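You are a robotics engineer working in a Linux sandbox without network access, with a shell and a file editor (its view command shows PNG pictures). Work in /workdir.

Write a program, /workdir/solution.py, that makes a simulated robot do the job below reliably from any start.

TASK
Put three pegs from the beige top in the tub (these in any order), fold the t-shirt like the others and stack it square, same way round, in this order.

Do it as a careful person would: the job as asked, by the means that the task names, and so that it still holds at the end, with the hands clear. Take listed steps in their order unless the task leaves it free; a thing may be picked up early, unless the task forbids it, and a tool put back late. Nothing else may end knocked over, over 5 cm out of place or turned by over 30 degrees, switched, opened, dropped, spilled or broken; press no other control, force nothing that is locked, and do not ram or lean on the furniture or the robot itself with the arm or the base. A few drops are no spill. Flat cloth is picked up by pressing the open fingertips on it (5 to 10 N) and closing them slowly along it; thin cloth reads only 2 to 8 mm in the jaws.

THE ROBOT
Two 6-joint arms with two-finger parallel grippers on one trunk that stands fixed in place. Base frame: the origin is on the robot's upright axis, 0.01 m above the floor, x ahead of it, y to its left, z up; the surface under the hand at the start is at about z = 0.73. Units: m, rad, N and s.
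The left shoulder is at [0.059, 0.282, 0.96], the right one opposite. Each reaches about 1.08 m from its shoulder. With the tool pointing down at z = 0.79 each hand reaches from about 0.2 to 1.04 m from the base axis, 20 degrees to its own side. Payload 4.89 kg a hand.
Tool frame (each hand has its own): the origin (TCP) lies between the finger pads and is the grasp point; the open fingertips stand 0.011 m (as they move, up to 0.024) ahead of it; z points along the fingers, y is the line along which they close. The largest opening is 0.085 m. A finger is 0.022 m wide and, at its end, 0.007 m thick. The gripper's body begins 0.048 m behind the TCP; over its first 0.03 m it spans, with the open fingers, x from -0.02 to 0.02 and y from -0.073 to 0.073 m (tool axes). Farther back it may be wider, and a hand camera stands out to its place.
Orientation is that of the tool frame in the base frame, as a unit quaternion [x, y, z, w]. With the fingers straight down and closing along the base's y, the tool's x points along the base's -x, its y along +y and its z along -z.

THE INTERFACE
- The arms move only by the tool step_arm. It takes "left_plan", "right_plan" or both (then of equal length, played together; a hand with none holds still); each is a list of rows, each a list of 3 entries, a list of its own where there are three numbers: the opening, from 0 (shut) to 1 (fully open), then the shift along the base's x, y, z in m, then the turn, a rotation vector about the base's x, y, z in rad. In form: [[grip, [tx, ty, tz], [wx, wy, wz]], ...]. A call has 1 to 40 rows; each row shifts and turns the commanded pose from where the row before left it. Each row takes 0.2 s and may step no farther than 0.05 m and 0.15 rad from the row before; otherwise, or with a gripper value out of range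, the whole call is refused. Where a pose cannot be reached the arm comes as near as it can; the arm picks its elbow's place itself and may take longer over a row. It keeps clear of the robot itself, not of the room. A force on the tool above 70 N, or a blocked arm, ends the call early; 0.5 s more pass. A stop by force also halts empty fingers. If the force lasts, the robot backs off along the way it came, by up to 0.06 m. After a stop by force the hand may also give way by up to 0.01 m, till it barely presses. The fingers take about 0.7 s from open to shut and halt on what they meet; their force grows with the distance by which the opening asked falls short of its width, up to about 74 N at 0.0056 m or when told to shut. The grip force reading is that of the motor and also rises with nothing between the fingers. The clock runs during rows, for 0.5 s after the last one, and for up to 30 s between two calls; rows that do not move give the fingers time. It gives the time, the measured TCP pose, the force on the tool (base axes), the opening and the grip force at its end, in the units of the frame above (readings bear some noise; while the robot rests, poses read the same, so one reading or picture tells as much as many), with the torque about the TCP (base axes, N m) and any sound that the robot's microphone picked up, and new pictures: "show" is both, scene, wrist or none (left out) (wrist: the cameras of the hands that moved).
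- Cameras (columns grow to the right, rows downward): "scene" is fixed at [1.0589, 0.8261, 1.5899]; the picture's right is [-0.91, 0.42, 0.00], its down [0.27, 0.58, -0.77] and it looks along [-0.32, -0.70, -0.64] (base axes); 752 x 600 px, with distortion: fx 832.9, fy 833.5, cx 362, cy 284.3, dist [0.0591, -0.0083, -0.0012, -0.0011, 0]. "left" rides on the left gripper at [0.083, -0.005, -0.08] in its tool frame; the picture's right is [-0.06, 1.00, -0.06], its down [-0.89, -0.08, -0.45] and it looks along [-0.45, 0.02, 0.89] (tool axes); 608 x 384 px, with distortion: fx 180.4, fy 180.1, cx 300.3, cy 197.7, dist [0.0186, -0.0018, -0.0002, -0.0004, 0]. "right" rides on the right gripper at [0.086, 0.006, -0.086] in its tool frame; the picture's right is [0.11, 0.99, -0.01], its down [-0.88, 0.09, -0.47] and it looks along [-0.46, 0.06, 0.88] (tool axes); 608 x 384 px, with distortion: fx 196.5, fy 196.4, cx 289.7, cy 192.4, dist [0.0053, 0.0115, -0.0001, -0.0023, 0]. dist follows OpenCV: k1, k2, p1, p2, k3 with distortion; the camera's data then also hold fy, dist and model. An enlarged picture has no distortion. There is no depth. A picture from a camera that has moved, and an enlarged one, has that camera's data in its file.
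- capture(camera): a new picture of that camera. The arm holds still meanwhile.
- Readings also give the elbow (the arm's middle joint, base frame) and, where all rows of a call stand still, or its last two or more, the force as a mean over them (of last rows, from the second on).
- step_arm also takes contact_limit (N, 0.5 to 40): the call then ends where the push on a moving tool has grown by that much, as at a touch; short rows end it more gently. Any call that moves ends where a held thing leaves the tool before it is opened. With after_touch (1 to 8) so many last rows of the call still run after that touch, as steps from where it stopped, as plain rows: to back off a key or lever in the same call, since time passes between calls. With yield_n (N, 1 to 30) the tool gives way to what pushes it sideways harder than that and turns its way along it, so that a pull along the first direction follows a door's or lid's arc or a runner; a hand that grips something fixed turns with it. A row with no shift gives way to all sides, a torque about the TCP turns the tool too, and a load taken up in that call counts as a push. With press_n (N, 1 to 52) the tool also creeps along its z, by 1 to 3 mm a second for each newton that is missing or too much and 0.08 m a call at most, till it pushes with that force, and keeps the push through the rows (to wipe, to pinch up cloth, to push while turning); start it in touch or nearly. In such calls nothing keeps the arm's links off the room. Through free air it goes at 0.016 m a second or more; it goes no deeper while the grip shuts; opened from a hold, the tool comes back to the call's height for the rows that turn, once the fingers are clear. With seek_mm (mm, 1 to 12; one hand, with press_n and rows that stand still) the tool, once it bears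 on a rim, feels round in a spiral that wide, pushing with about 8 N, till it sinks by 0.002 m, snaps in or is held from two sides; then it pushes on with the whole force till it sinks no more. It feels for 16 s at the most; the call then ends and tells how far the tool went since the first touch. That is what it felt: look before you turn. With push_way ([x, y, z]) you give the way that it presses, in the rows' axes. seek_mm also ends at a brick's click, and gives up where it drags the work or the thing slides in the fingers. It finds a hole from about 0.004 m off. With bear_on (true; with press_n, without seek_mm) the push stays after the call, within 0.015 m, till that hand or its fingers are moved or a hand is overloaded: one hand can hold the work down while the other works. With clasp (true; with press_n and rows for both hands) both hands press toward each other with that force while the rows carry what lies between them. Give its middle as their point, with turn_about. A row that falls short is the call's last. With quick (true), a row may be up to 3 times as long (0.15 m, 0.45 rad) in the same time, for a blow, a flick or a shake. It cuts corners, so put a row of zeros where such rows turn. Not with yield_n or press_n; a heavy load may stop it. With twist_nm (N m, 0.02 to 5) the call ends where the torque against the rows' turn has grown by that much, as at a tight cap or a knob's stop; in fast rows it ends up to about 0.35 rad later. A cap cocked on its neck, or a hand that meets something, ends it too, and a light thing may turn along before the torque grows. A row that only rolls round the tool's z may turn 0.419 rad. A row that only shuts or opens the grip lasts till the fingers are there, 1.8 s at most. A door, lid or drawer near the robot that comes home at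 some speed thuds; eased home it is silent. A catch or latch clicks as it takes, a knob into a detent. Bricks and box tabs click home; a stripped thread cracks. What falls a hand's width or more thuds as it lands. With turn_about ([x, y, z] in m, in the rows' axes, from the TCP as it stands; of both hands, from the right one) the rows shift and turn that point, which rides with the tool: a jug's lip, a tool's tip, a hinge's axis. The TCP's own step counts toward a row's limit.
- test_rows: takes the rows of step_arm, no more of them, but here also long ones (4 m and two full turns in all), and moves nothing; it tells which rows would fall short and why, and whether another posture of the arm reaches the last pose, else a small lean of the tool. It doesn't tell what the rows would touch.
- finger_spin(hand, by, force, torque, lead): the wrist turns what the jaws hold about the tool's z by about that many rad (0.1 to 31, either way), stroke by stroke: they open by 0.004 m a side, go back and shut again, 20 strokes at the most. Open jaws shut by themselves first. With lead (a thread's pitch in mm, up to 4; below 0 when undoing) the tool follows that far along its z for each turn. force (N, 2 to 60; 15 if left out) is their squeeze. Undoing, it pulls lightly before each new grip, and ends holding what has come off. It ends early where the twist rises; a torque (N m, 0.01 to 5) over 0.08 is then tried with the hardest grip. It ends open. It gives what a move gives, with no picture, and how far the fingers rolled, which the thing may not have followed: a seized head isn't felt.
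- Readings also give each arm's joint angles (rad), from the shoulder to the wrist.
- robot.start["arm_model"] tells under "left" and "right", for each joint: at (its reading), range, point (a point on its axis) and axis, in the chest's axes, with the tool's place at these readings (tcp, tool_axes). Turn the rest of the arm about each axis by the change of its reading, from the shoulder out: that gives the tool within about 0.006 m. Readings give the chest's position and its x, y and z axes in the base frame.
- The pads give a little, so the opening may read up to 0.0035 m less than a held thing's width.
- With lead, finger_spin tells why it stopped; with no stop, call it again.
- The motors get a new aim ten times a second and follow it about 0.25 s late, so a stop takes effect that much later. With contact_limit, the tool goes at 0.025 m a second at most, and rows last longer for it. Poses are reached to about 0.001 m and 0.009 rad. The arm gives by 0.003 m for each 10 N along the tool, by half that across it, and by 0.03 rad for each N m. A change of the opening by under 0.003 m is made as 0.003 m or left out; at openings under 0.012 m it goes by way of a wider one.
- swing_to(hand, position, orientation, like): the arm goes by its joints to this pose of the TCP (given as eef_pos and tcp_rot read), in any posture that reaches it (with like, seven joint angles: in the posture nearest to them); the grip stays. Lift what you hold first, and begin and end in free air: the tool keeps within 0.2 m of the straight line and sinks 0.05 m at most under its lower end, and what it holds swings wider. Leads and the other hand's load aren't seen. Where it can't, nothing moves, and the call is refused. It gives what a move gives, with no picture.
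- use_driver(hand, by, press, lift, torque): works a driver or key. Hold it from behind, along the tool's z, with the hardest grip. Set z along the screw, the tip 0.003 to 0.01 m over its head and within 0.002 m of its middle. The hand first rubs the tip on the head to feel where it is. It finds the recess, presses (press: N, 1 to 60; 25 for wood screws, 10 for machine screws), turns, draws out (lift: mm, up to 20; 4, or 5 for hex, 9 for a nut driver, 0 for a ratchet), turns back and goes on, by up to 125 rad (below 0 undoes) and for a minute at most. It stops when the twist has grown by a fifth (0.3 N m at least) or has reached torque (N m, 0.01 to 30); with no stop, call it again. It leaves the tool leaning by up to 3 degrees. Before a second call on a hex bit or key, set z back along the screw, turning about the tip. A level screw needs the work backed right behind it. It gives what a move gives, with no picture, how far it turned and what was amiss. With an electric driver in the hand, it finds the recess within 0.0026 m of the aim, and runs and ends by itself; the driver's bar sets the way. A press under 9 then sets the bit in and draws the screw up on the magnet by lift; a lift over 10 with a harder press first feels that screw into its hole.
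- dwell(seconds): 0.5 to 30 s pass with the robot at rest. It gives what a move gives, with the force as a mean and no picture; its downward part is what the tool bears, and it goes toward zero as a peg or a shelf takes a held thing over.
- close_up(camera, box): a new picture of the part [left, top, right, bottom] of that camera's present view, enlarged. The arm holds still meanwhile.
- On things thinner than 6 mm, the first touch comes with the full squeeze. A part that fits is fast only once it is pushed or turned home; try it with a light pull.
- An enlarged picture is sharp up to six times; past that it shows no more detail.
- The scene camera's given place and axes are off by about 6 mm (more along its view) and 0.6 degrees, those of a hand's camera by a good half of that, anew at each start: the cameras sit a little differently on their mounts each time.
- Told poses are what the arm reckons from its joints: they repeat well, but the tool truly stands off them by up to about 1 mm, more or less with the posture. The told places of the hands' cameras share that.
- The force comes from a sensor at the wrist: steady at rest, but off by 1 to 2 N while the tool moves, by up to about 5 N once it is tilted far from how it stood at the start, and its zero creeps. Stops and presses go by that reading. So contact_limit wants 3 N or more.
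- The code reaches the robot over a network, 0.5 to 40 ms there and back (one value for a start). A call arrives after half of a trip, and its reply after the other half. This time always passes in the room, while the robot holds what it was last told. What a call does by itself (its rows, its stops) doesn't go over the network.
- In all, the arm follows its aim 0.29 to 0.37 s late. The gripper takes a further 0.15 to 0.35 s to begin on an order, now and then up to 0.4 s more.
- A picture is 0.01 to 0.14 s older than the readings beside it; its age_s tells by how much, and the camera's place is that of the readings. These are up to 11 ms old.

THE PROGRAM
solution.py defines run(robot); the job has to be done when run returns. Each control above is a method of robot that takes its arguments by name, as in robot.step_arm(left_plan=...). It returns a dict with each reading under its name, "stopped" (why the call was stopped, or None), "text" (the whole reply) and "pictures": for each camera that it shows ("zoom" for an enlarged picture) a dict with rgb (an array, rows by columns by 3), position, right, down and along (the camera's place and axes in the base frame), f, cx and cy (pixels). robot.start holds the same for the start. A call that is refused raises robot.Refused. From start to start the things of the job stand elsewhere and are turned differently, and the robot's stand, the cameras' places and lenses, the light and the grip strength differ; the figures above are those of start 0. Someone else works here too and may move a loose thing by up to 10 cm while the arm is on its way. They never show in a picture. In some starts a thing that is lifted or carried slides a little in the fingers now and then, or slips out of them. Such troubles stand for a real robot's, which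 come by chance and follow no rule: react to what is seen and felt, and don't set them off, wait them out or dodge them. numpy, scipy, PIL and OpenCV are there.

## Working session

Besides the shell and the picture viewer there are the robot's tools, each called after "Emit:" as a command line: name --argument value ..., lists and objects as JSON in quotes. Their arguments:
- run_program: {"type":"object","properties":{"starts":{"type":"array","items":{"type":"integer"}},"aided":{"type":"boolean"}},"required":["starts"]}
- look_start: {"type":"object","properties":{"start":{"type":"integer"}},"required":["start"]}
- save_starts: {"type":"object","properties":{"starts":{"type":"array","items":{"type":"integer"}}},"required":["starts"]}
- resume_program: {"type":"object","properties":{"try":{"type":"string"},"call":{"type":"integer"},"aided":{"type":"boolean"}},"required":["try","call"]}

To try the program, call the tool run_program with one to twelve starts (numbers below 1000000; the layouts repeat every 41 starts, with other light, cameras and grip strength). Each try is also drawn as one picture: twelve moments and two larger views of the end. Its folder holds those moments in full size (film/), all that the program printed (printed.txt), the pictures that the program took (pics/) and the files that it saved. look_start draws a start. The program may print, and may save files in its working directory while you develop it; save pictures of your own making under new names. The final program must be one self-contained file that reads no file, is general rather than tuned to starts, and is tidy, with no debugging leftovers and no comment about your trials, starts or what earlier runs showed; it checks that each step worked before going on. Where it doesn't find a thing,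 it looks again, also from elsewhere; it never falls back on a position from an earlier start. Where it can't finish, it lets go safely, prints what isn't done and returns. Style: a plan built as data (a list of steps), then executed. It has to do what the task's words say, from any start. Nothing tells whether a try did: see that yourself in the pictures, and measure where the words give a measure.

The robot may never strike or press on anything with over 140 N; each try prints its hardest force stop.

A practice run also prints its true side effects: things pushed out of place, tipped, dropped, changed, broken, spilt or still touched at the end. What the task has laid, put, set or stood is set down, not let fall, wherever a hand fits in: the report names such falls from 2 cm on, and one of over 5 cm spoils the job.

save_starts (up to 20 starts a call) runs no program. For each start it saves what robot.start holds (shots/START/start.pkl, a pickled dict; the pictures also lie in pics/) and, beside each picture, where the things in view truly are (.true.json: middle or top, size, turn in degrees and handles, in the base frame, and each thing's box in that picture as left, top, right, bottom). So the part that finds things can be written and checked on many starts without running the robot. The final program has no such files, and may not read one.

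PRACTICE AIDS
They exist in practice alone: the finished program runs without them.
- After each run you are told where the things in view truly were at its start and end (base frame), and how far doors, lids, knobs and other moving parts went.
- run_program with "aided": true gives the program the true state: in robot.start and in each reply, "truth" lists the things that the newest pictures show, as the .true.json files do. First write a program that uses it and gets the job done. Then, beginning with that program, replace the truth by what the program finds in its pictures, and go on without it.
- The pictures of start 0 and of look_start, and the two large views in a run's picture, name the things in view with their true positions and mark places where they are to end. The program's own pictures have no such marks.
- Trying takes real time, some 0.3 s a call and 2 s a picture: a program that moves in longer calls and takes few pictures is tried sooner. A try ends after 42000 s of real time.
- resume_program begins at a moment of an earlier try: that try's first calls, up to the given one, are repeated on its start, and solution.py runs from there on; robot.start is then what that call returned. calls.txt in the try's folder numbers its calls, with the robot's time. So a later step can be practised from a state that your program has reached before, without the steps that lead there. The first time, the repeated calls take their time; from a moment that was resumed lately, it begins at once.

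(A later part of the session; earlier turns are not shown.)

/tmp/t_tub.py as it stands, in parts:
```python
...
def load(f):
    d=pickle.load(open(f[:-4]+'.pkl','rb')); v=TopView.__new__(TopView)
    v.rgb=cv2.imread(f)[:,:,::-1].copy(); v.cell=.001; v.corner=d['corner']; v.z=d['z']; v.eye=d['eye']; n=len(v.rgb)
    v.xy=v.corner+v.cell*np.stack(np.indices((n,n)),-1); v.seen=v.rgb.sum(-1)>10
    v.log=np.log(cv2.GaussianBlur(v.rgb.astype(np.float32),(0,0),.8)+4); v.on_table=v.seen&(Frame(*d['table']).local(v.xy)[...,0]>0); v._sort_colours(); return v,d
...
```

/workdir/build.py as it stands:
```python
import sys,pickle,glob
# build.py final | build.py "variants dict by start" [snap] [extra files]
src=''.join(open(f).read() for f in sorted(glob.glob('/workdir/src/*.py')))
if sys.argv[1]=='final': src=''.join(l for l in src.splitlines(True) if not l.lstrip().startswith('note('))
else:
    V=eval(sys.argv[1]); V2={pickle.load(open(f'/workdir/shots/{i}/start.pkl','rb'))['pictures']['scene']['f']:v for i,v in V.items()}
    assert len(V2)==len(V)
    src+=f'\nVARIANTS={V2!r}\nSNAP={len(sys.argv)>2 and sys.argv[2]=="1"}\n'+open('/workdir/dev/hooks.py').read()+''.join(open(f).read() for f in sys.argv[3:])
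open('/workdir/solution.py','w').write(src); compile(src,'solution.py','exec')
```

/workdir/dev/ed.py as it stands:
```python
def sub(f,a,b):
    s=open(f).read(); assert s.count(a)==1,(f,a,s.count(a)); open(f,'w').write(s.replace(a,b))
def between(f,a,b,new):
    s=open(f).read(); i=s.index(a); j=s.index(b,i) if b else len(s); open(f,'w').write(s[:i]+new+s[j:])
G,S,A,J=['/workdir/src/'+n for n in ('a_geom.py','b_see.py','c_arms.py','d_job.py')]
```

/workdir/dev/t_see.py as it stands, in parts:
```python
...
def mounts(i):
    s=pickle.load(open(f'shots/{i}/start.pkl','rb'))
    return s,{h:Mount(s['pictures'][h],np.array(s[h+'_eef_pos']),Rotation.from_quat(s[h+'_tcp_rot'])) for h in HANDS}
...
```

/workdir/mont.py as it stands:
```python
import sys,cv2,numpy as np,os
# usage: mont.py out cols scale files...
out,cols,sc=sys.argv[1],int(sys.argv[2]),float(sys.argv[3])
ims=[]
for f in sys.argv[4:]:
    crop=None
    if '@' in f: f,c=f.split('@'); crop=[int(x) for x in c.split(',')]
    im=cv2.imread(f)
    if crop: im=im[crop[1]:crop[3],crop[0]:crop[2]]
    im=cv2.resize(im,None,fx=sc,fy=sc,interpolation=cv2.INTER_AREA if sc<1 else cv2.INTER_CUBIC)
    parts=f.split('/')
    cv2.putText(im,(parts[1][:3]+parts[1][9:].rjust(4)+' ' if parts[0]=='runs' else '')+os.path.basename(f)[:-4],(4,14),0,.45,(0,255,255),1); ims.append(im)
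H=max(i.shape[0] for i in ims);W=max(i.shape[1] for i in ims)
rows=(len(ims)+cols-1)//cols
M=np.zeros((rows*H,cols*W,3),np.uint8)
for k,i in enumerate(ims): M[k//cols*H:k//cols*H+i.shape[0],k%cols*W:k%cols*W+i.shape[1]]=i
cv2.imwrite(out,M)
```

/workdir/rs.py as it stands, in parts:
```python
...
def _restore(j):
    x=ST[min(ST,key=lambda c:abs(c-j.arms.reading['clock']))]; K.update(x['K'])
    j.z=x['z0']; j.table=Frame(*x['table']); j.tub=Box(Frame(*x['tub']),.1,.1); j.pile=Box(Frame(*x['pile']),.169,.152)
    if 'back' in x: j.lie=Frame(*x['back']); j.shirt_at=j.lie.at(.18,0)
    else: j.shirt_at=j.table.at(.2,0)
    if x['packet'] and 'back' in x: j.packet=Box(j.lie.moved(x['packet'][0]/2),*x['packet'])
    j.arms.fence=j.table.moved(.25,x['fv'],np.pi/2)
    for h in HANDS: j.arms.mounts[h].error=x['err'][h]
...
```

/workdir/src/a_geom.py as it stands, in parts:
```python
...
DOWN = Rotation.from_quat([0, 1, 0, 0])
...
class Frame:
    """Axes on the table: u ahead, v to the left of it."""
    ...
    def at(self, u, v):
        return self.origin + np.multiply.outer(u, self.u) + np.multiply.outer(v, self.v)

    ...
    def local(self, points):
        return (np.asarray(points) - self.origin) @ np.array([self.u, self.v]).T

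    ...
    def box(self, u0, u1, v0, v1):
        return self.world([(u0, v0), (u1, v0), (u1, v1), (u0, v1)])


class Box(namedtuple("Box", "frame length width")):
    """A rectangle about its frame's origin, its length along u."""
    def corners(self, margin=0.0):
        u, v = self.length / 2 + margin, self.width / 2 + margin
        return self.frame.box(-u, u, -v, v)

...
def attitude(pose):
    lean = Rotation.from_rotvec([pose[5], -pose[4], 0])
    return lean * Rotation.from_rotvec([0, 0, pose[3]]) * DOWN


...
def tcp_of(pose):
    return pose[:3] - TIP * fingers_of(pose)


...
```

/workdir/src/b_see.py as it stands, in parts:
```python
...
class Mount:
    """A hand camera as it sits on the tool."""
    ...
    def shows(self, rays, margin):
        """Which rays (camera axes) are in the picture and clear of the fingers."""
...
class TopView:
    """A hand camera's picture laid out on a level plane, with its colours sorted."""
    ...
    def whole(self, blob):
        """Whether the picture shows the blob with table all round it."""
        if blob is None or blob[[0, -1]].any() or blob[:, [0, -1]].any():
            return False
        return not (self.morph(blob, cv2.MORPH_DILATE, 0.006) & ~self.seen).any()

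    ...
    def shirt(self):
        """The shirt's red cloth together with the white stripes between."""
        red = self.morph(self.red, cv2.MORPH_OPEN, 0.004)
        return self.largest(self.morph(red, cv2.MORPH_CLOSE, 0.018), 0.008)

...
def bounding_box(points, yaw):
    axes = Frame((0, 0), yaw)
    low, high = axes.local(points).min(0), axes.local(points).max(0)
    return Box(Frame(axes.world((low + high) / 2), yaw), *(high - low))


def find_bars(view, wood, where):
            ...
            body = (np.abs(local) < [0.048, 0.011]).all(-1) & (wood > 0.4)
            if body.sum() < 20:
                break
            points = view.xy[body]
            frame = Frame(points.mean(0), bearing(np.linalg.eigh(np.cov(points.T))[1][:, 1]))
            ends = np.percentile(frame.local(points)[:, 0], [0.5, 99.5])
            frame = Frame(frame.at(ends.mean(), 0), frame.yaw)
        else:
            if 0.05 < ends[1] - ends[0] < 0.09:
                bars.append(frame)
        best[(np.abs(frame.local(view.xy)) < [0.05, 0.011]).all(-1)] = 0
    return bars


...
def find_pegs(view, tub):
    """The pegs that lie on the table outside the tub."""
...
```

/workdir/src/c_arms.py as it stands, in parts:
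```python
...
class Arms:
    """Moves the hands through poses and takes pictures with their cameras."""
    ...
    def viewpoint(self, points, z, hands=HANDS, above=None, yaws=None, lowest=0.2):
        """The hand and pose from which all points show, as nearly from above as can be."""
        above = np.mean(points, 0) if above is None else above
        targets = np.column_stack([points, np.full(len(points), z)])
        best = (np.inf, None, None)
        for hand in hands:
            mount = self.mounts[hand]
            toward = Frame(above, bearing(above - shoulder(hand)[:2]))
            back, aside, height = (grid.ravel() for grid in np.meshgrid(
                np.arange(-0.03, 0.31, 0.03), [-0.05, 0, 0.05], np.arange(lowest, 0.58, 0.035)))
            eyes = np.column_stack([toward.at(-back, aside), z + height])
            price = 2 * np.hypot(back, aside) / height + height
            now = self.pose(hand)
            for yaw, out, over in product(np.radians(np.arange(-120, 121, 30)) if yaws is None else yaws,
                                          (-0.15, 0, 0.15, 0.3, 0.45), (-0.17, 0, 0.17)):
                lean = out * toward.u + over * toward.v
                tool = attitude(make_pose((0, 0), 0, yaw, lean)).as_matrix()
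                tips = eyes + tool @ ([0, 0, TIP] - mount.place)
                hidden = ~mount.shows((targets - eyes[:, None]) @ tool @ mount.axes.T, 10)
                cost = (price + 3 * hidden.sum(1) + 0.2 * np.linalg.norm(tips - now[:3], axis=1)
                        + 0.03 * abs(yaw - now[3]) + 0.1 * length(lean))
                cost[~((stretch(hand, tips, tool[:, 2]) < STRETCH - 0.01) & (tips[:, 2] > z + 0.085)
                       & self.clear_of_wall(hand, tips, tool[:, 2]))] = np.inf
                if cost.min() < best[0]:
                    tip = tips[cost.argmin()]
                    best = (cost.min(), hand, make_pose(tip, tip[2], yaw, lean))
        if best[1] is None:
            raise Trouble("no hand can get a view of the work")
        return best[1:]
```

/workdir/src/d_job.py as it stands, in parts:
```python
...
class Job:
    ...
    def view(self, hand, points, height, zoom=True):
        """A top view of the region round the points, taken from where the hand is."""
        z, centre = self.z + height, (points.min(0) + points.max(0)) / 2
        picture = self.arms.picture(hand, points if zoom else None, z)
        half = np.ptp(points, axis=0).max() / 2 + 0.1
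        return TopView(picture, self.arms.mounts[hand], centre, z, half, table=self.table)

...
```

View /workdir/pics/m0.png

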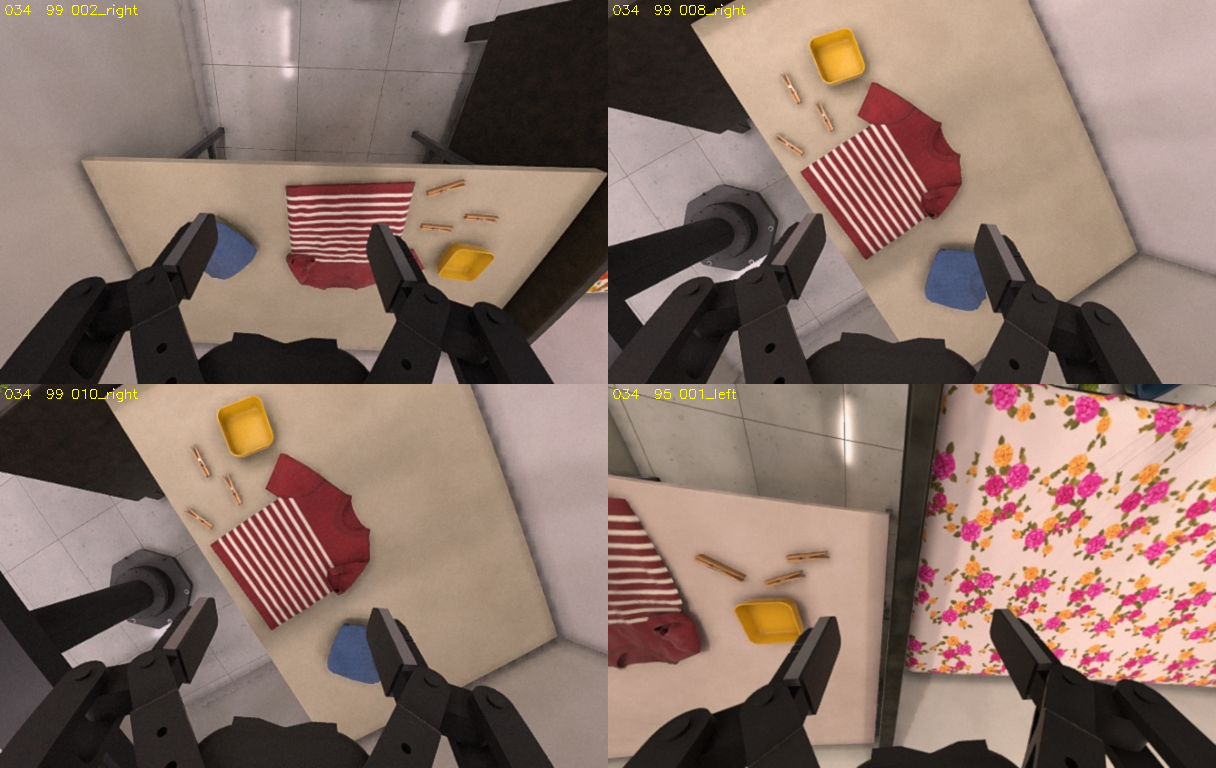

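```bash
cd /workdir && cat > dev/vp99.py <<'E'
import json,glob,numpy as np,cv2
exec(''.join(open(f'/workdir/src/{n}').read() for n in ('a_geom.py','b_see.py','c_arms.py')))
def pic(f):
    d={k:(np.array(v) if isinstance(v,list) else v) for k,v in json.load(open(f+'.json')).items()}; d['rgb']=cv2.imread(f+'.png')[:,:,::-1].copy(); return d
if __name__=='__main__':
  D='/workdir/runs/034_start99/pics/'
  p=pic(D+'002_right')
  tcp=p['position']+[0.081,0,-0.082]
  m=Mount(p,tcp,DOWN)
  a=Arms.__new__(Arms); a.mounts={'right':m,'left':Mount(pic(D+'001_left'),pic(D+'001_left')['position']+[.081,0,-.082],DOWN)}; a.fence=None
  a.reading={'right_eef_pos':[.8,-.17,1.17],'right_tcp_rot':[0,1,0,0],'left_eef_pos':[.5,.46,1.08],'left_tcp_rot':[0,1,0,0]}
  for n in ('005','008','010'):
    v=TopView(pic(D+n+'_right'),m,(0.83,0.0),0.743,0.45)
    b=v.shirt(); box=bounding_box(v.xy[b],0); print(n,box.frame.origin,box[1:],v.whole(b))
    pts=box.corners(0.05); h,pose=a.viewpoint(pts,0.743); print(h,np.round(pose,3))
    tool=attitude(pose).as_matrix(); mm=a.mounts[h]; eye=tcp_of(pose)+tool@mm.place
    print(mm.shows((np.column_stack([pts,[.743]*4])-eye)@tool@mm.axes.T,10))
E
python3 dev/vp99.py; grep -n "stow" runs/034_start95/log.txt | cut -c1-170 | head -70
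```

```text
005 [ 0.867 -0.094] (np.float64(0.3700000000000001), np.float64(0.37000000000000005)) False
left [0.689 0.031 1.208 0.    0.218 0.063]
[ True  True  True  True]
008 [ 0.8655 -0.087 ] (np.float64(0.371), np.float64(0.35000000000000003)) False
left [0.687 0.037 1.208 0.    0.218 0.064]
[ True  True  True  True]
010 [ 0.8655 -0.0935] (np.float64(0.371), np.float64(0.36100000000000004)) False
left [0.687 0.032 1.208 0.    0.218 0.063]
[ True  True  True  True]
31:[40] stow_pegs/find_tub/find/look t=58.8 w=60 | r [0.9115, -0.0232, 1.0149] F[-1.3, -0.1, -0.2] g0.0 77.2 
32:   view v041_stow_pegs right [0.877 0.038 1.104]
34:[42] stow_pegs/loose_peg/look t=60.5 w=62 | r [0.7293, -0.0885, 1.0562] F[-1.1, 0.1, -0.3] g0.0 76.9 
35:   view v043_stow_pegs right [ 0.723 -0.027  1.152]
36:[44] stow_pegs/take_peg t=65.1 w=66 | r [0.5004, -0.4, 1.0834] F[0.4, 0.7, -0.1] g0.0 77.1 
37:[45] stow_pegs/take_peg t=68.2 w=68 | l [0.7619, 0.1035, 0.8505] F[-0.1, 0.2, 0.3] g0.0259 0.2 
38:   view v046_stow_pegs left [0.695 0.139 0.929]
39:[47] stow_pegs/take_peg t=69.3 w=69 | l [0.7612, 0.1152, 0.8505] F[0.2, -0.1, -0.1] g0.0259 0.0 
40:   view v048_stow_pegs left [0.698 0.158 0.928]
41:[49] stow_pegs/take_peg/shut_on_peg t=70.6 w=71 | l [0.7589, 0.118, 0.8014] F[0.2, -0.3, 0.7] g0.0259 0.1 
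42:[50] stow_pegs/take_peg/shut_on_peg t=73.0 w=73 | l [0.7594, 0.1177, 0.7711] F[-0.2, -0.1, 1.1] g0.0259 0.0 stopped in row 8 (left hand): the force on the tool changed
43:[51] stow_pegs/take_peg t=74.0 w=74 | l [0.7587, 0.1178, 0.8051] F[0.1, -0.1, -0.6] g0.0259 0.1 
44:[52] stow_pegs/find_tub/find/look t=78.6 w=78 | l [0.8963, 0.1045, 0.9826] F[0.2, -0.1, 0.1] g0.0259 0.0 
45:   view v053_stow_pegs left [0.878 0.039 1.068]
47:[54] stow_pegs/loose_peg/look t=80.3 w=80 | l [0.7113, 0.0421, 1.0284] F[0.7, -0.5, 0.4] g0.0259 0.1 
48:   view v055_stow_pegs left [ 0.722 -0.022  1.116]
49:[56] stow_pegs/take_peg t=87.0 w=85 | l [0.7586, -0.0168, 0.8509] F[-0.1, -0.2, 0.4] g0.0259 0.4 
50:   view v057_stow_pegs left [0.803 0.045 0.929]
51:[58] stow_pegs/take_peg/shut_on_peg t=88.3 w=87 | l [0.7625, -0.0157, 0.8015] F[0.0, -0.2, 0.6] g0.0259 0.6 
52:[59] stow_pegs/take_peg/shut_on_peg t=90.5 w=89 | l [0.7622, -0.016, 0.7635] F[0.4, -0.1, 0.7] g0.0259 0.0 
53:[60] stow_pegs/take_peg/shut_on_peg t=92.0 w=90 | l [0.7621, -0.016, 0.7636] F[0.1, -0.4, 0.9] g0.0124 50.2 
54:[61] stow_pegs/take_peg t=93.1 w=91 | l [0.7629, -0.0154, 0.8053] F[0.4, 0.0, -0.2] g0.0124 49.8 
55:[62] stow_pegs/lay_peg t=95.0 w=93 | l [0.8967, 0.0444, 0.807] F[-0.5, -0.7, -0.4] g0.0124 49.3 
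56:   view v063_stow_pegs left [0.892 0.129 0.875]
58:[64] stow_pegs/lay_peg t=97.5 w=96 | l [0.8966, 0.0447, 0.7713] F[-0.1, -0.8, 1.6] g0.0124 50.0 stopped in row 8 (left hand): the force on the tool changed by as much 
59:[65] stow_pegs/lay_peg t=98.8 w=98 | l [0.8967, 0.0448, 0.7712] F[-0.1, -0.5, 1.1] g0.0193 0.1 
60:[66] stow_pegs/lay_peg t=99.9 w=99 | l [0.8963, 0.0448, 0.8064] F[0.4, -0.7, 0.1] g0.0193 0.6 
61:[67] stow_pegs/find_tub/find/look t=105.6 w=103 | l [0.8931, 0.1078, 0.9828] F[-0.1, -0.3, 0.5] g0.0193 0.3 
62:   view v068_stow_pegs left [0.875 0.043 1.068]
64:[69] stow_pegs/loose_peg/look t=107.6 w=105 | l [0.7116, 0.0413, 1.029] F[0.3, -0.4, 0.3] g0.0193 0.0 
65:   view v070_stow_pegs left [ 0.723 -0.023  1.116]
66:[71] stow_pegs/take_peg t=111.8 w=109 | l [0.7661, 0.1056, 0.8502] F[0.2, -0.7, 0.6] g0.0259 0.0 
67:   view v072_stow_pegs left [0.697 0.137 0.928]
68:[73] stow_pegs/take_peg t=113.1 w=111 | l [0.7607, 0.1141, 0.8505] F[0.5, -0.7, 0.1] g0.0259 0.2 
69:   view v074_stow_pegs left [0.698 0.157 0.928]
70:[75] stow_pegs/take_peg/shut_on_peg t=114.4 w=112 | l [0.7582, 0.1176, 0.8014] F[0.2, -0.4, 0.4] g0.0259 0.1 
71:[76] stow_pegs/take_peg/shut_on_peg t=116.7 w=114 | l [0.7584, 0.1176, 0.7713] F[0.2, -0.4, 1.5] g0.0259 0.6 stopped in row 8 (left hand): the force on the tool change
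72:[77] stow_pegs/take_peg t=117.8 w=115 | l [0.7586, 0.1182, 0.8051] F[0.3, -0.3, -0.3] g0.0259 0.0 
73:[78] stow_pegs/find_tub/find/look t=122.3 w=119 | l [0.8949, 0.1077, 0.9834] F[0.0, -0.3, 0.6] g0.0259 0.1 
74:   view v079_stow_pegs left [0.876 0.043 1.068]
76:[80] stow_pegs/loose_peg/look t=124.3 w=121 | l [0.7111, 0.0425, 1.0284] F[0.4, -0.3, 0.3] g0.0259 0.0 
77:   view v081_stow_pegs left [ 0.722 -0.022  1.115]
78:[82] stow_pegs/take_peg t=128.5 w=125 | l [0.7657, 0.1049, 0.8503] F[0.1, -0.4, 0.3] g0.0259 0.1 
79:   view v083_stow_pegs left [0.697 0.138 0.928]
80:[84] stow_pegs/take_peg t=129.8 w=127 | l [0.761, 0.1141, 0.8512] F[0.7, -0.8, -0.1] g0.0259 0.1 
81:   view v085_stow_pegs left [0.698 0.156 0.929]
82:[86] stow_pegs/take_peg/shut_on_peg t=131.1 w=129 | l [0.7589, 0.1171, 0.8014] F[0.0, -0.2, 0.2] g0.0259 0.1 
83:[87] stow_pegs/take_peg/shut_on_peg t=133.4 w=131 | l [0.7594, 0.1167, 0.7712] F[-0.2, -0.5, 1.5] g0.0259 0.3 stopped in row 8 (left hand): the force on the tool chang
84:[88] stow_pegs/take_peg t=134.5 w=132 | l [0.7582, 0.1179, 0.8053] F[0.6, -0.3, -0.3] g0.0259 0.1 
85:[89] stow_pegs/find_tub/find/look t=139.1 w=136 | l [0.8948, 0.1074, 0.9827] F[-0.1, 0.0, 0.2] g0.0259 0.0 
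86:   view v090_stow_pegs left [0.876 0.042 1.067]
88:[91] stow_pegs/loose_peg/look t=140.8 w=138 | l [0.7107, 0.0418, 1.029] F[0.1, -0.4, 0.5] g0.0259 0.1 
89:   view v092_stow_pegs left [ 0.722 -0.022  1.116]
90:[93] stow_pegs/take_peg t=145.0 w=142 | l [0.766, 0.1047, 0.8503] F[0.0, -0.5, -0.1] g0.0259 0.0 
91:   view v094_stow_pegs left [0.698 0.138 0.928]
92:[95] stow_pegs/take_peg t=146.2 w=143 | l [0.7608, 0.1134, 0.8507] F[0.4, -0.4, 0.1] g0.0259 0.1 
93:   view v096_stow_pegs left [0.698 0.156 0.928]
94:[97] stow_pegs/take_peg/shut_on_peg t=147.5 w=145 | l [0.7592, 0.1167, 0.8012] F[0.2, -0.7, 0.4] g0.0259 0.1 
95:[98] stow_pegs/take_peg/shut_on_peg t=149.8 w=147 | l [0.76, 0.1167, 0.7713] F[0.0, -0.4, 1.5] g0.0259 0.4 stopped in row 8 (left hand): the force on the tool changed 
96:[99] stow_pegs/take_peg t=150.8 w=148 | l [0.7582, 0.1171, 0.8054] F[0.4, -0.2, -0.3] g0.0259 0.1 
97:[100] stow_pegs/find_tub/find/look t=155.4 w=152 | l [0.8945, 0.1081, 0.9825] F[-0.2, 0.0, 0.1] g0.0259 0.0 
98:   view v101_stow_pegs left [0.876 0.043 1.067]
100:[102] stow_pegs/loose_peg/look t=157.2 w=154 | l [0.7113, 0.0423, 1.0286] F[0.3, -0.5, 0.0] g0.0259 0.1 
101:   view v103_stow_pegs left [ 0.722 -0.022  1.116]
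102:[104] stow_pegs/take_peg t=161.4 w=158 | l [0.7659, 0.1051, 0.8512] F[-0.1, -0.5, 0.8] g0.0259 0.1 
103:   view v105_stow_pegs left [0.697 0.137 0.929]
104:[106] stow_pegs/take_peg t=162.7 w=160 | l [0.7619, 0.1136, 0.8506] F[0.2, -0.4, 0.4] g0.0259 0.0 
105:   view v107_stow_pegs left [0.699 0.156 0.928]
106:[108] stow_pegs/take_peg/shut_on_peg t=164.1 w=162 | l [0.7588, 0.1165, 0.8014] F[0.3, -0.3, 0.4] g0.0259 0.0 
107:[109] stow_pegs/take_peg/shut_on_peg t=166.3 w=164 | l [0.7588, 0.1176, 0.7711] F[0.1, -0.4, 1.5] g0.0259 0.6 stopped in row 8 (left hand): the force on the tool chan
```

```bash
cd /workdir && rm -f pics/m0.png && cat > dev/p95.py <<'E'
exec(open('/workdir/dev/offl.py').read().split("if __name__")[0])
import sys
ims=[]
for f in sys.argv[1:]:
    v,d=load(f); tub=Box(Frame(*d['tub']),.1,.1)
    bars=find_pegs(v,tub); im=cv2.resize(v.rgb[:,:,::-1],None,fx=2,fy=2)
    P=lambda p: tuple(int(x) for x in ((np.array(p[:2])-v.corner)*2000)[::-1])
    for b in bars: cv2.line(im,P(b.at(-.035,0)),P(b.at(.035,0)),(0,255,0),1); print(f[-22:],np.round(b.origin,3),round(np.degrees(b.yaw)%180))
    for t in d['truth'] or []:
        if 'peg' in str(t.get('name')): print('   ',t)
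    c=len(im)//2; ims.append(im[c-250:c+250,c-250:c+250])
    print(d['err'],d['z'])
cv2.imwrite('/workdir/pics/m0.png',np.hstack(ims))
E
python3 dev/p95.py runs/034_start95/v043_stow_pegs.jpg runs/034_start95/v046_stow_pegs.jpg runs/034_start95/v048_stow_pegs.jpg | cut -c1-250; python3 -c "
import cv2,glob
for f in sorted(glob.glob('/workdir/runs/034_start99/v*.jpg')): print(f,cv2.imread(f).shape)"
```

```text
t95/v043_stow_pegs.jpg [ 0.76  -0.018] 52
t95/v043_stow_pegs.jpg [0.783 0.081] 106
t95/v043_stow_pegs.jpg [0.762 0.105] 150
    {'name': 'peg', 'centre': [0.743, 0.136, 0.742], 'size': [0.073, 0.013, 0.01], 'yaw': -85.0, 'tilt': 0, 'foot_top_z': [0.737, 0.747]}
    {'name': 'peg', 'centre': [0.761, -0.017, 0.742], 'size': [0.073, 0.013, 0.01], 'yaw': -129.0, 'tilt': 0, 'foot_top_z': [0.737, 0.747]}
    {'name': 'peg', 'centre': [0.786, 0.084, 0.742], 'size': [0.073, 0.013, 0.01], 'yaw': -75.0, 'tilt': 0, 'foot_top_z': [0.737, 0.747]}
{'left': array([ 0.00037961, -0.00190304,  0.00463321,  0.0018965 , -0.00198688,
        0.00439071]), 'right': array([ 0.00114594,  0.00088071,  0.00505042,  0.00786213, -0.00550192,
        0.02751485])} 0.7455001839985279
t95/v046_stow_pegs.jpg [0.743 0.135] 95
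t95/v046_stow_pegs.jpg [0.785 0.088] 105
t95/v046_stow_pegs.jpg [0.773 0.001] 52
t95/v046_stow_pegs.jpg [0.765 0.111] 140
t95/v046_stow_pegs.jpg [0.787 0.08 ] 108
t95/v046_stow_pegs.jpg [ 0.772 -0.002] 49
t95/v046_stow_pegs.jpg [0.787 0.08 ] 108
    {'name': 'peg', 'centre': [0.743, 0.136, 0.742], 'size': [0.073, 0.013, 0.01], 'yaw': -85.0, 'tilt': 0, 'foot_top_z': [0.737, 0.747]}
    {'name': 'peg', 'centre': [0.761, -0.017, 0.742], 'size': [0.073, 0.013, 0.01], 'yaw': -129.0, 'tilt': 0, 'foot_top_z': [0.737, 0.747]}
    {'name': 'peg', 'centre': [0.786, 0.084, 0.742], 'size': [0.073, 0.013, 0.01], 'yaw': -75.0, 'tilt': 0, 'foot_top_z': [0.737, 0.747]}
{'left': array([ 0.00037961, -0.00190304,  0.00463321,  0.0018965 , -0.00198688,
        0.00439071]), 'right': array([ 0.00114594,  0.00088071,  0.00505042,  0.00786213, -0.00550192,
        0.02751485])} 0.7455001839985279
t95/v048_stow_pegs.jpg [0.743 0.136] 95
t95/v048_stow_pegs.jpg [0.785 0.091] 107
t95/v048_stow_pegs.jpg [0.766 0.004] 51
t95/v048_stow_pegs.jpg [0.765 0.112] 141
    {'name': 'peg', 'centre': [0.743, 0.136, 0.742], 'size': [0.073, 0.013, 0.01], 'yaw': -85.0, 'tilt': 0, 'foot_top_z': [0.737, 0.747]}
    {'name': 'peg', 'centre': [0.761, -0.017, 0.742], 'size': [0.073, 0.013, 0.01], 'yaw': -129.0, 'tilt': 0, 'foot_top_z': [0.737, 0.747]}
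    {'name': 'peg', 'centre': [0.786, 0.084, 0.742], 'size': [0.073, 0.013, 0.01], 'yaw': -75.0, 'tilt': 0, 'foot_top_z': [0.737, 0.747]}
{'left': array([ 0.00037961, -0.00190304,  0.00463321,  0.0018965 , -0.00198688,
        0.00439071]), 'right': array([ 0.00114594,  0.00088071,  0.00505042,  0.00786213, -0.00550192,
        0.02751485])} 0.7455001839985279
/workdir/runs/034_start99/v005_survey.jpg (800, 800, 3)
/workdir/runs/034_start99/v007_survey.jpg (670, 670, 3)
/workdir/runs/034_start99/v009_survey.jpg (671, 671, 3)
/workdir/runs/034_start99/v011_survey.jpg (671, 671, 3)
/workdir/runs/034_start99/v013_survey.jpg (669, 669, 3)
/workdir/runs/034_start99/v015_survey.jpg (671, 671, 3)
```

View /workdir/pics/m0.png

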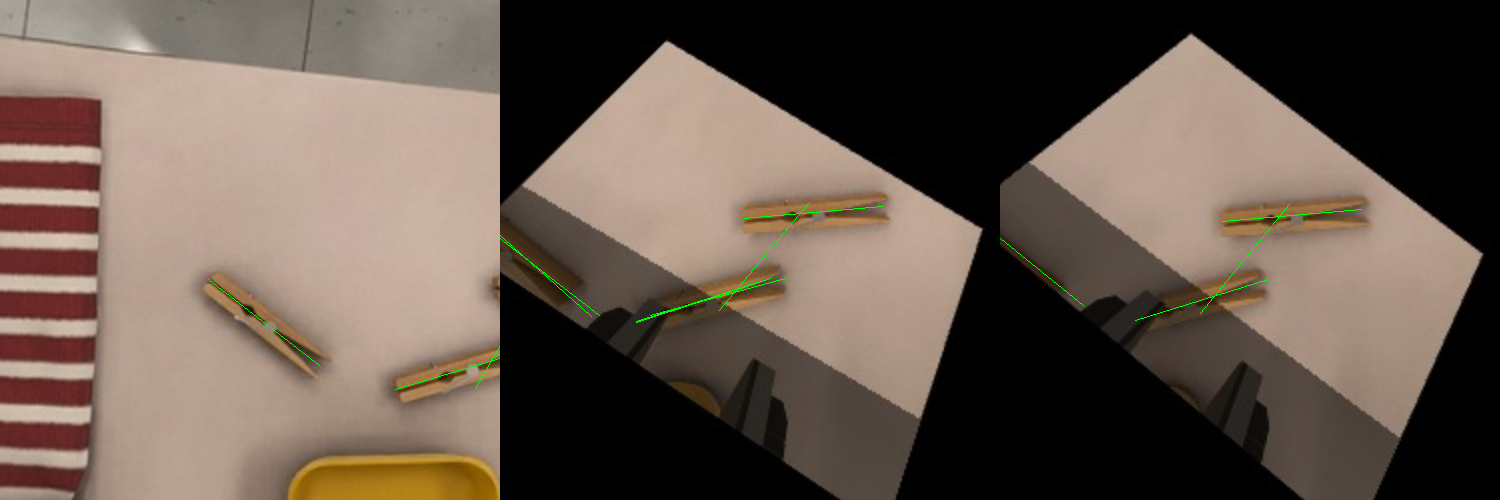

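```bash
cd /workdir && cp -r src old/src_034 && python3 - <<'E'
exec(open('dev/ed.py').read())
sub(S,"""            if 0.05 < ends[1] - ends[0] < 0.09:
                bars.append(frame)
        best[(np.abs(frame.local(view.xy)) < [0.05, 0.011]).all(-1)] = 0
""","""            unbroken = np.diff(np.sort(frame.local(points)[:, 0])).max() < 0.008
            if unbroken and 0.05 < ends[1] - ends[0] < 0.09:
                bars.append(frame)
                wood[body] = 0
        best[(np.abs(frame.local(view.xy)) < [0.05, 0.011]).all(-1)] = 0
""")
sub(A,"""        above = np.mean(points, 0) if above is None else above
        targets = np.column_stack([points, np.full(len(points), z)])
""","""        middle = np.mean(points, 0)
        above = middle if above is None else above
        rings = np.vstack([middle + share * (points - middle) for share in (1, 0.87, 0.74)])
        targets = np.column_stack([rings, np.full(len(rings), z)])
""")
E
sed -i "s/; K.update(x\['K'\])//" rs.py
python3 dev/p95.py runs/034_start95/v043_stow_pegs.jpg runs/034_start95/v048_stow_pegs.jpg | grep jpg; python3 - <<'E'
import json,glob,numpy as np
for f in sorted(glob.glob('/workdir/shots/*/pics/*scene.true.json')+glob.glob('/workdir/shots/*/*scene.true.json')):
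    T=json.load(open(f)); T=T if isinstance(T,list) else T.get('things',T)
    P=[t for t in T if 'peg' in t.get('name','')]
    ax=lambda t:np.array(t['centre'][:2])+np.linspace(-.036,.036,20)[:,None]*[np.cos(np.radians(t['yaw'])),np.sin(np.radians(t['yaw']))]
    print(f.split('/')[3],len(P),min([round(np.linalg.norm(ax(b)-a['centre'][:2],axis=1).min(),3) for a in P for b in P if a is not b],default=0),end='; ')
E
echo; grep -v stow runs/034_start90/log.txt | grep -v "^\[.*survey\|view" | cut -c1-200 | tail -62
```

```text
t95/v043_stow_pegs.jpg [ 0.76  -0.018] 52
t95/v043_stow_pegs.jpg [0.783 0.081] 106
t95/v048_stow_pegs.jpg [0.743 0.136] 95
t95/v048_stow_pegs.jpg [0.785 0.091] 107
0 3 0.04; 1 3 0.097; 10 3 0.04; 11 3 0.031; 12 3 0.05; 125 3 0.05; 13 3 0.038; 14 3 0.05; 15 3 0.053; 16 3 0.055; 166 3 0.05; 17 3 0.063; 18 3 0.054; 19 3 0.072; 2 3 0.05; 207 3 0.05; 248 3 0.05; 3 3 0.031; 4 3 0.069; 41 3 0.04; 42 3 0.097; 43 3 0.05; 45 3 0.069; 48 3 0.069; 49 3 0.061; 5 3 0.044; 50 3 0.064; 6 3 0.098; 7 3 0.069; 8 3 0.061; 84 3 0.05; 9 3 0.064; 
turn_in left [-0.   -0.05] [0.16 0.67]
[124] fold_sides/turn_in/pinch t=230.2 w=423 | l [0.7493, 0.2691, 0.8024] F[0.5, 0.0, 0.3] g0.0355 0.0 
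[125] fold_sides/turn_in/pinch t=231.0 w=425 | l [0.7482, 0.2688, 0.7822] F[0.3, 0.0, 0.3] g0.0355 0.2 
[126] fold_sides/turn_in/pinch t=234.9 w=456 | l [0.7535, 0.2523, 0.7751] F[-0.3, 2.1, 6.4] g0.0026 62.4 
[127] fold_sides/turn_in t=238.7 w=493 | l [0.7965, 0.0621, 0.7949] F[0.9, -2.2, 1.0] g0.0026 62.9 
[128] fold_sides/turn_in/let_go t=240.0 w=505 | l [0.7966, 0.062, 0.7946] F[1.0, -1.2, 0.9] g0.0182 0.0 
[129] fold_sides/turn_in/let_go t=241.6 w=516 | l [0.8048, 0.0199, 0.851] F[0.3, -1.3, 0.8] g0.0182 0.1 
[130] fold_sides/outline/find/look t=245.4 w=519 | l [0.8281, 0.1997, 1.2284] F[0.2, 0.4, 0.0] g0.0182 0.1 
strip sleeve_fold [[-110, 72], [-213, 77], [-130, 77], [-132, 100], [-130, 127]]
turn_in left [ 0.12 -0.05] [0.63 0.45]
[132] fold_sides/turn_in/pinch t=249.5 w=522 | l [0.9696, 0.2441, 0.8028] F[0.3, 0.4, 0.1] g0.0346 0.0 
[133] fold_sides/turn_in/pinch t=250.3 w=525 | l [0.9704, 0.2423, 0.7832] F[0.2, 0.5, 0.5] g0.0346 0.1 
[134] fold_sides/turn_in/pinch t=254.2 w=561 | l [0.9748, 0.2274, 0.7756] F[1.2, 0.5, 5.8] g0.0019 62.8 
[135] fold_sides/turn_in t=256.4 w=583 | l [0.9822, 0.1515, 0.7936] F[-0.1, -0.7, 1.7] g0.0019 63.0 
[136] fold_sides/turn_in/let_go t=257.7 w=593 | l [0.9821, 0.1515, 0.7931] F[0.0, -0.4, 1.2] g0.0179 0.2 
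[137] fold_sides/turn_in/let_go t=259.3 w=602 | l [0.9908, 0.1093, 0.8497] F[-0.1, 0.6, 1.0] g0.0179 0.0 
[138] fold_sides/outline/find/look t=262.2 w=604 | l [0.8276, 0.2014, 1.2274] F[0.2, 0.7, -0.1] g0.0179 0.0 
strip hem_fold [[-109, 73], [-213, 78], [-130, 81], [-132, 83], [-130, 73]]
turn_in left [0.44 0.05] [-0.  -0.8]
[140] fold_sides/turn_in/pinch t=265.6 w=606 | l [0.8375, -0.1219, 0.8044] F[0.2, 0.1, 0.6] g0.0358 0.0 
[141] fold_sides/turn_in/pinch t=266.5 w=608 | l [0.8371, -0.1221, 0.7843] F[-0.2, 0.1, 1.1] g0.0358 0.1 
[142] fold_sides/turn_in/pinch t=270.3 w=647 | l [0.8326, -0.1051, 0.7772] F[0.4, -1.2, 7.0] g0.0016 63.0 
[143] fold_sides/turn_in t=274.3 w=704 | l [0.7906, 0.103, 0.7915] F[0.5, 1.1, -0.3] g0.0013 62.6 
[144] fold_sides/turn_in/let_go t=275.6 w=715 | l [0.7906, 0.103, 0.7915] F[0.7, 1.1, -0.2] g0.0182 0.1 
[145] fold_sides/turn_in/let_go t=277.2 w=724 | l [0.7802, 0.1464, 0.8492] F[1.2, 1.1, -0.6] g0.0182 0.1 
[146] fold_sides/outline/find/look t=280.0 w=726 | l [0.8275, 0.2013, 1.2278] F[0.4, 0.8, 0.0] g0.0182 0.2 
strip sleeve_fold [[-74, 72], [-77, 78], [-76, 80], [-83, 82], [-84, 73]]
[148] fold_half/take_shoulders/outline/find/look t=282.7 w=728 | l [0.8549, 0.1622, 1.0419] F[0.5, 0.1, 0.6] g0.0182 0.1 
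grips {'left': ((5.8827e-05), (0.0586)), 'right': ((0.0018), (-0.0632))}
[150] fold_half/take_shoulders/pinch t=287.1 w=731 | l [0.5002, 0.4588, 1.0834] F[1.0, -0.9, 0.1] g0.0182 0.1 
[151] fold_half/take_shoulders/pinch t=290.1 w=733 | l [0.6932, 0.1168, 0.8577] F[0.3, 0.5, 0.3] g0.0445 0.0 | r [0.7233, -0.0051, 0.8593] F[-0.5, 0.7, -0.3] g0.0435 0.0 
[152] fold_half/take_shoulders/pinch t=291.1 w=736 | l [0.6936, 0.1166, 0.7853] F[0.4, -0.3, 0.7] g0.0445 0.0 | r [0.7247, -0.0051, 0.7842] F[-0.8, 0.9, -0.2] g0.0435 0.1 
[153] fold_half/take_shoulders/pinch t=295.4 w=797 | l [0.7147, 0.1211, 0.7776] F[-0.9, -0.5, 6.3] g0.0048 9.0 | r [0.7461, -0.0004, 0.7771] F[-2.2, -0.2, 6.8] g0.0058 6.8 
[154] fold_half/take_shoulders/carry_shoulders t=296.9 w=817 | l [0.7035, 0.1195, 0.7899] F[0.8, -1.2, 0.2] g0.0045 7.9 | r [0.734, -0.0033, 0.7886] F[-0.2, 0.7, 0.0] g0.0032 62.4 
[155] fold_half/carry_shoulders t=300.5 w=864 | l [0.7059, 0.1236, 0.9219] F[0.8, -1.8, -0.1] g0.0045 8.3 | r [0.7373, -0.0025, 0.9221] F[-1.1, 1.9, 0.2] g0.0032 62.8 
hem [((-0.0066), (0.0612)), ((-0.0170), (-0.0948))]
[158] fold_half/carry_shoulders t=303.7 w=908 | l [0.8449, 0.1443, 0.8056] F[2.0, -3.0, 0.1] g0.0045 7.6 | r [0.8586, 0.0036, 0.8035] F[-1.2, 2.4, 1.6] g0.0032 62.6 
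[159] fold_half/let_go t=305.0 w=923 | l [0.8446, 0.1451, 0.8058] F[1.5, -1.2, -0.9] g0.0253 0.0 | r [0.8587, 0.0033, 0.8035] F[-1.0, 0.2, 1.4] g0.0253 0.1 
[160] fold_half/let_go t=306.8 w=944 | l [0.8907, 0.153, 0.8541] F[1.4, -0.6, -1.1] g0.0253 0.0 | r [0.9052, 0.009, 0.8504] F[-1.0, 0.7, 0.3] g0.0253 0.0 
[161] fold_half/look_at_packet/find/look t=310.3 w=950 | l [0.4989, 0.4599, 1.0821] F[0.8, -0.5, -0.6] g0.0253 0.1 
[162] fold_half/look_at_packet/find/look t=316.5 w=954 | r [0.8533, 0.0084, 1.0783] F[-1.0, 0.0, -1.0] g0.0253 0.1 
packet ((0.1759), (0.1612)) [ 0.0820 -0.0060] -0.1130
[164] stack/find_pile/find/look t=319.1 w=956 | r [0.9077, -0.3453, 1.1415] F[-0.2, -0.5, -0.4] g0.0253 0.0 
[166] stack/take_packet/slide t=323.6 w=959 | r [0.4988, -0.3999, 1.0829] F[-0.4, 0.4, -0.1] g0.0253 0.1 
[167] stack/take_packet/slide t=327.3 w=961 | l [0.8205, 0.0737, 0.8172] F[0.5, -0.6, 0.1] g0.0704 0.1 
[168] stack/take_packet/slide t=329.9 w=984 | l [0.822, 0.0741, 0.7771] F[1.0, 0.4, 2.9] g0.0704 0.5 stopped in row 10 (left hand): the force on the tool changed by as much as was asked; the commanded
[169] stack/take_packet/slide t=333.5 w=1028 | l [0.694, 0.0581, 0.8364] F[0.9, 0.0, -0.2] g0.0704 0.0 
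[170] stack/take_packet/look_at_packet/find/look t=336.8 w=1030 | l [0.4993, 0.4597, 1.0832] F[0.6, -0.4, 0.0] g0.0704 0.0 
[171] stack/take_packet/look_at_packet/find/look t=341.1 w=1032 | r [0.7167, -0.0142, 1.0117] F[-0.7, 0.2, 0.4] g0.0253 0.1 
packet ((0.1704), (0.1616)) [-0.0373  0.0063] -0.1084
choice ((-0.4499), 0.12, 0.8) 0.0373
[174] stack/take_packet t=344.9 w=1035 | r [0.5848, 0.0669, 0.765] F[-0.2, -1.6, -2.6] g0.0848 0.0 
[175] stack/take_packet t=346.5 w=1036 | r [0.632, 0.0513, 0.7665] F[0.0, -1.2, -2.6] g0.0848 0.0 
[176] stack/take_packet t=348.6 w=1055 | r [0.6319, 0.0514, 0.7665] F[0.2, -1.2, -3.0] g0.0045 62.5 
[177] stack t=354.2 w=1139 | r [0.9224, -0.1819, 0.9872] F[-1.5, -0.1, -1.4] g0.0045 63.1 
[178] stack t=358.7 w=1236 | r [0.8473, -0.33, 0.8223] F[-1.2, 0.2, -0.1] g0.0045 62.5 
[179] stack t=360.7 w=1268 | r [0.8464, -0.3314, 0.8298] F[-1.3, -0.5, -0.8] g0.0499 0.1 
[180] stack t=363.9 w=1288 | r [0.8323, -0.3488, 0.9549] F[-0.6, 0.3, -1.6] g0.0499 0.1 
[181] check_stack/find/look t=367.4 w=1290 | r [0.8558, -0.3393, 1.0486] F[-0.9, 0.2, -1.1] g0.0499 0.1 
result [0.195 0.146] [ 6.  9. 37. -3.] -0.29 pile [0.169 0.153]
[183] stand_clear t=372.5 w=1293 | r [0.4998, -0.4004, 1.0833] F[-0.5, 0.9, -0.3] g0.0499 0.0 
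z 0.7494 table (array([0.6610, 0.0499]), 0.2373) pile (array([ 0.8814, -0.2703]), 1.0987, ((0.1690), (0.1526))) err {'left': array([ 0.8, -3.1,  2.4, -0.4,  0.7, -2. ]), 'right': array([  0.4,  -2. , 
```

```bash
cd /workdir && rm -f pics/m0.png && python3 mont.py pics/m0.png 5 0.55 $(ls runs/034_start90/v*.jpg | grep -v "survey\|stow" | tail -12)
```

```text
(no output)
```

View /workdir/pics/m0.png

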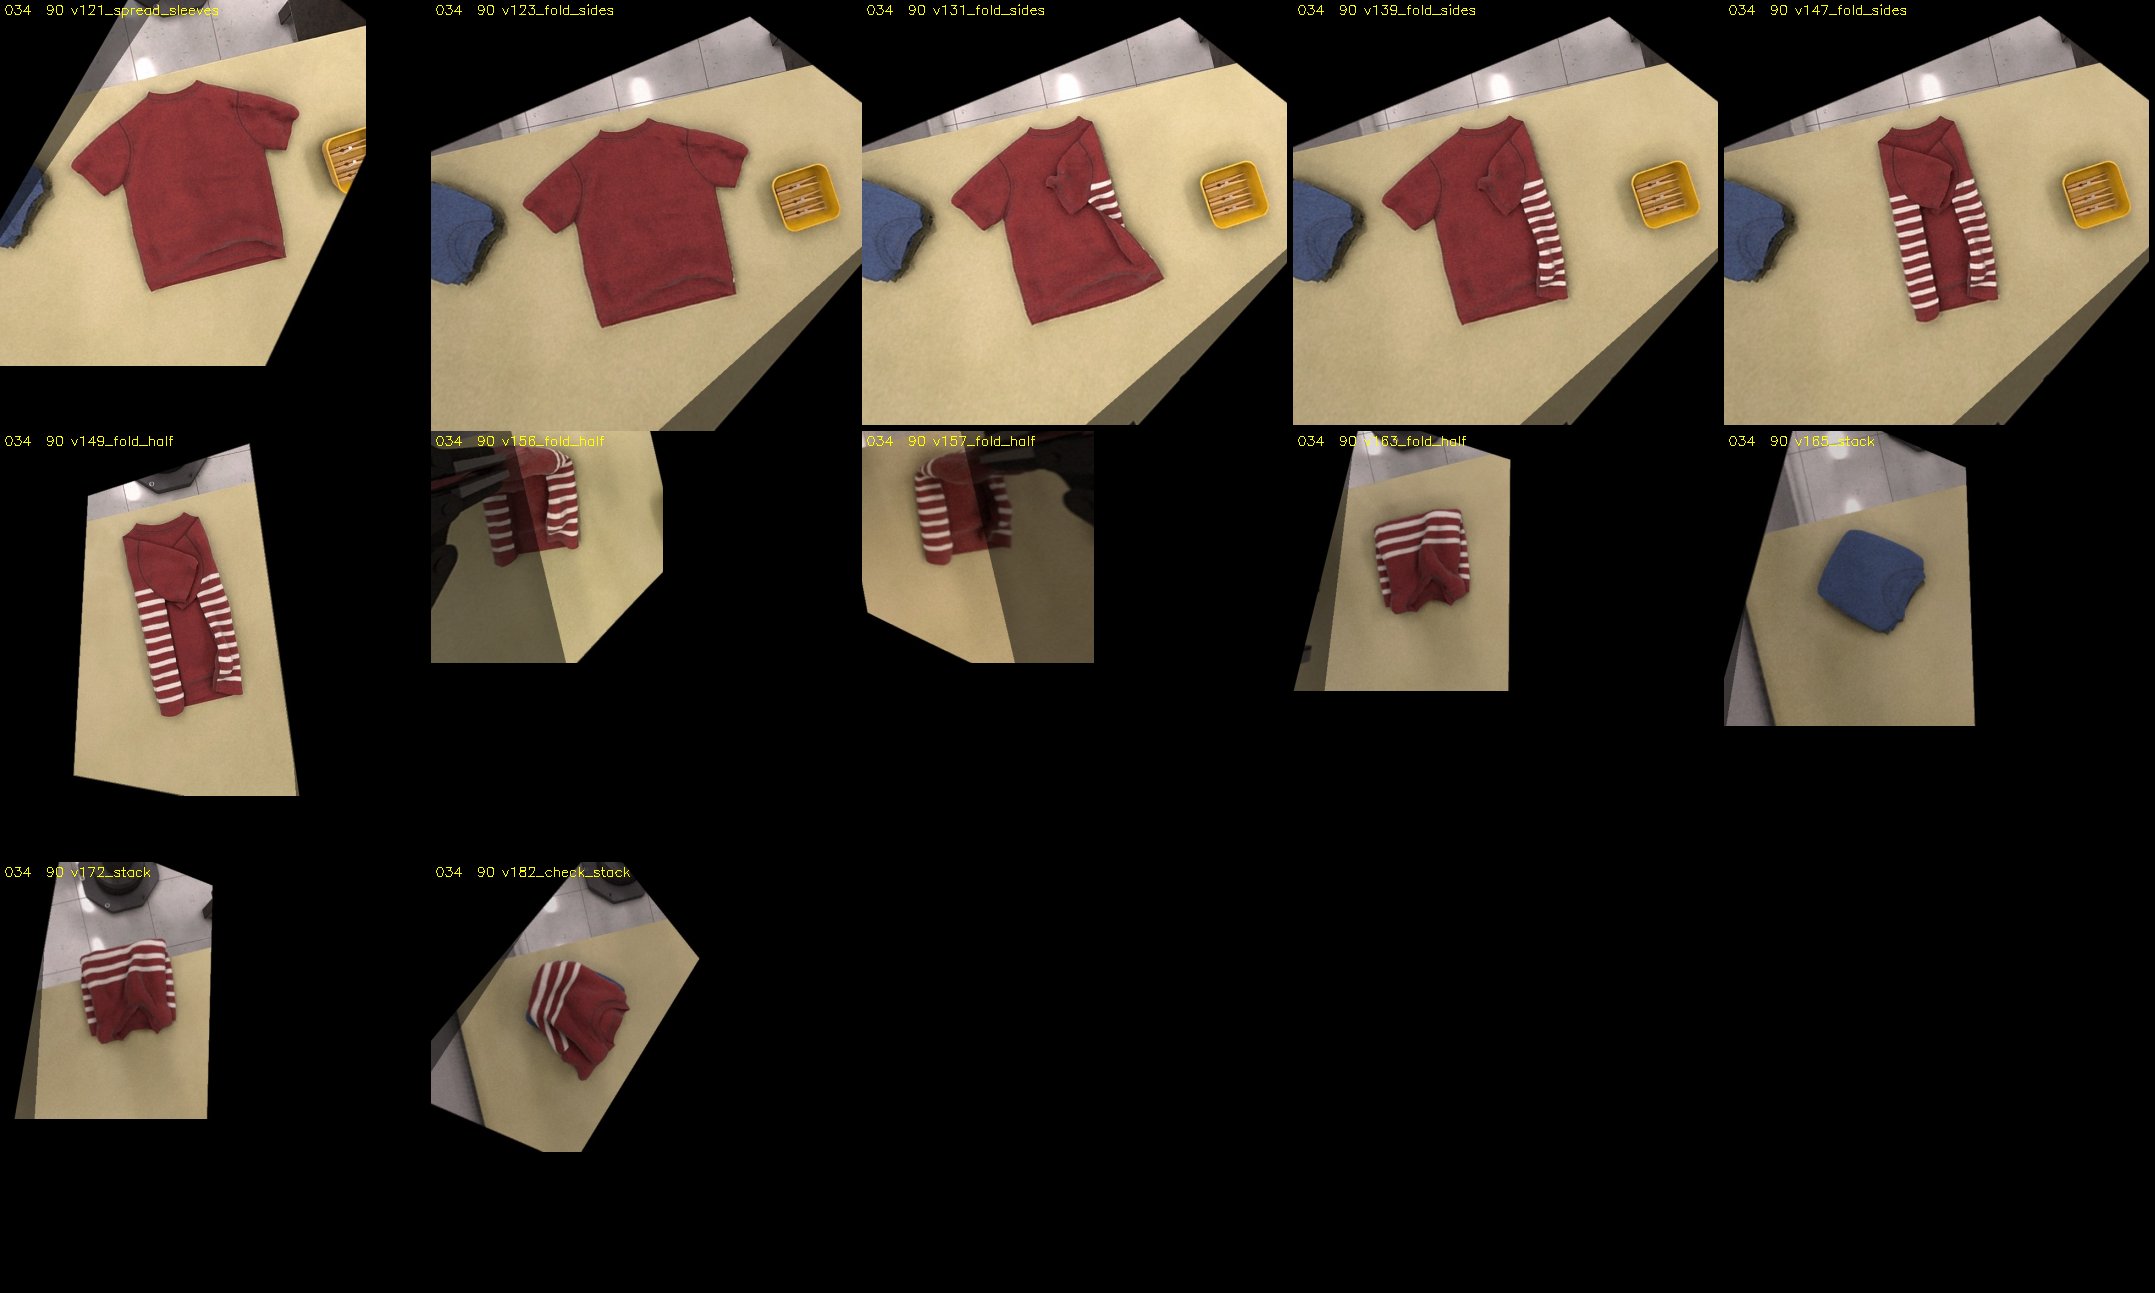

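```bash
cd /workdir && ls runs/034_start90/pics/*.png | tail -9; ls runs/034_start90/film; rm -f pics/m0.png; python3 mont.py pics/m0.png 3 1.0 $(ls runs/034_start90/pics/*.png | tail -6) $(ls runs/034_start90/film/* | tail -6)
```

```text
runs/034_start90/pics/170_zoom.png
runs/034_start90/pics/179_zoom.png
runs/034_start90/pics/181_zoom.png
runs/034_start90/pics/189_left.png
runs/034_start90/pics/190_right.png
runs/034_start90/pics/197_zoom.png
runs/034_start90/pics/199_zoom.png
runs/034_start90/pics/208_zoom.png
runs/034_start90/pics/219_zoom.png
00_0s.png
01_17s.png
02_43s.png
03_67s.png
04_94s.png
05_114s.png
06_145s.png
07_171s.png
08_215s.png
09_254s.png
10_324s.png
11_373s.png
```

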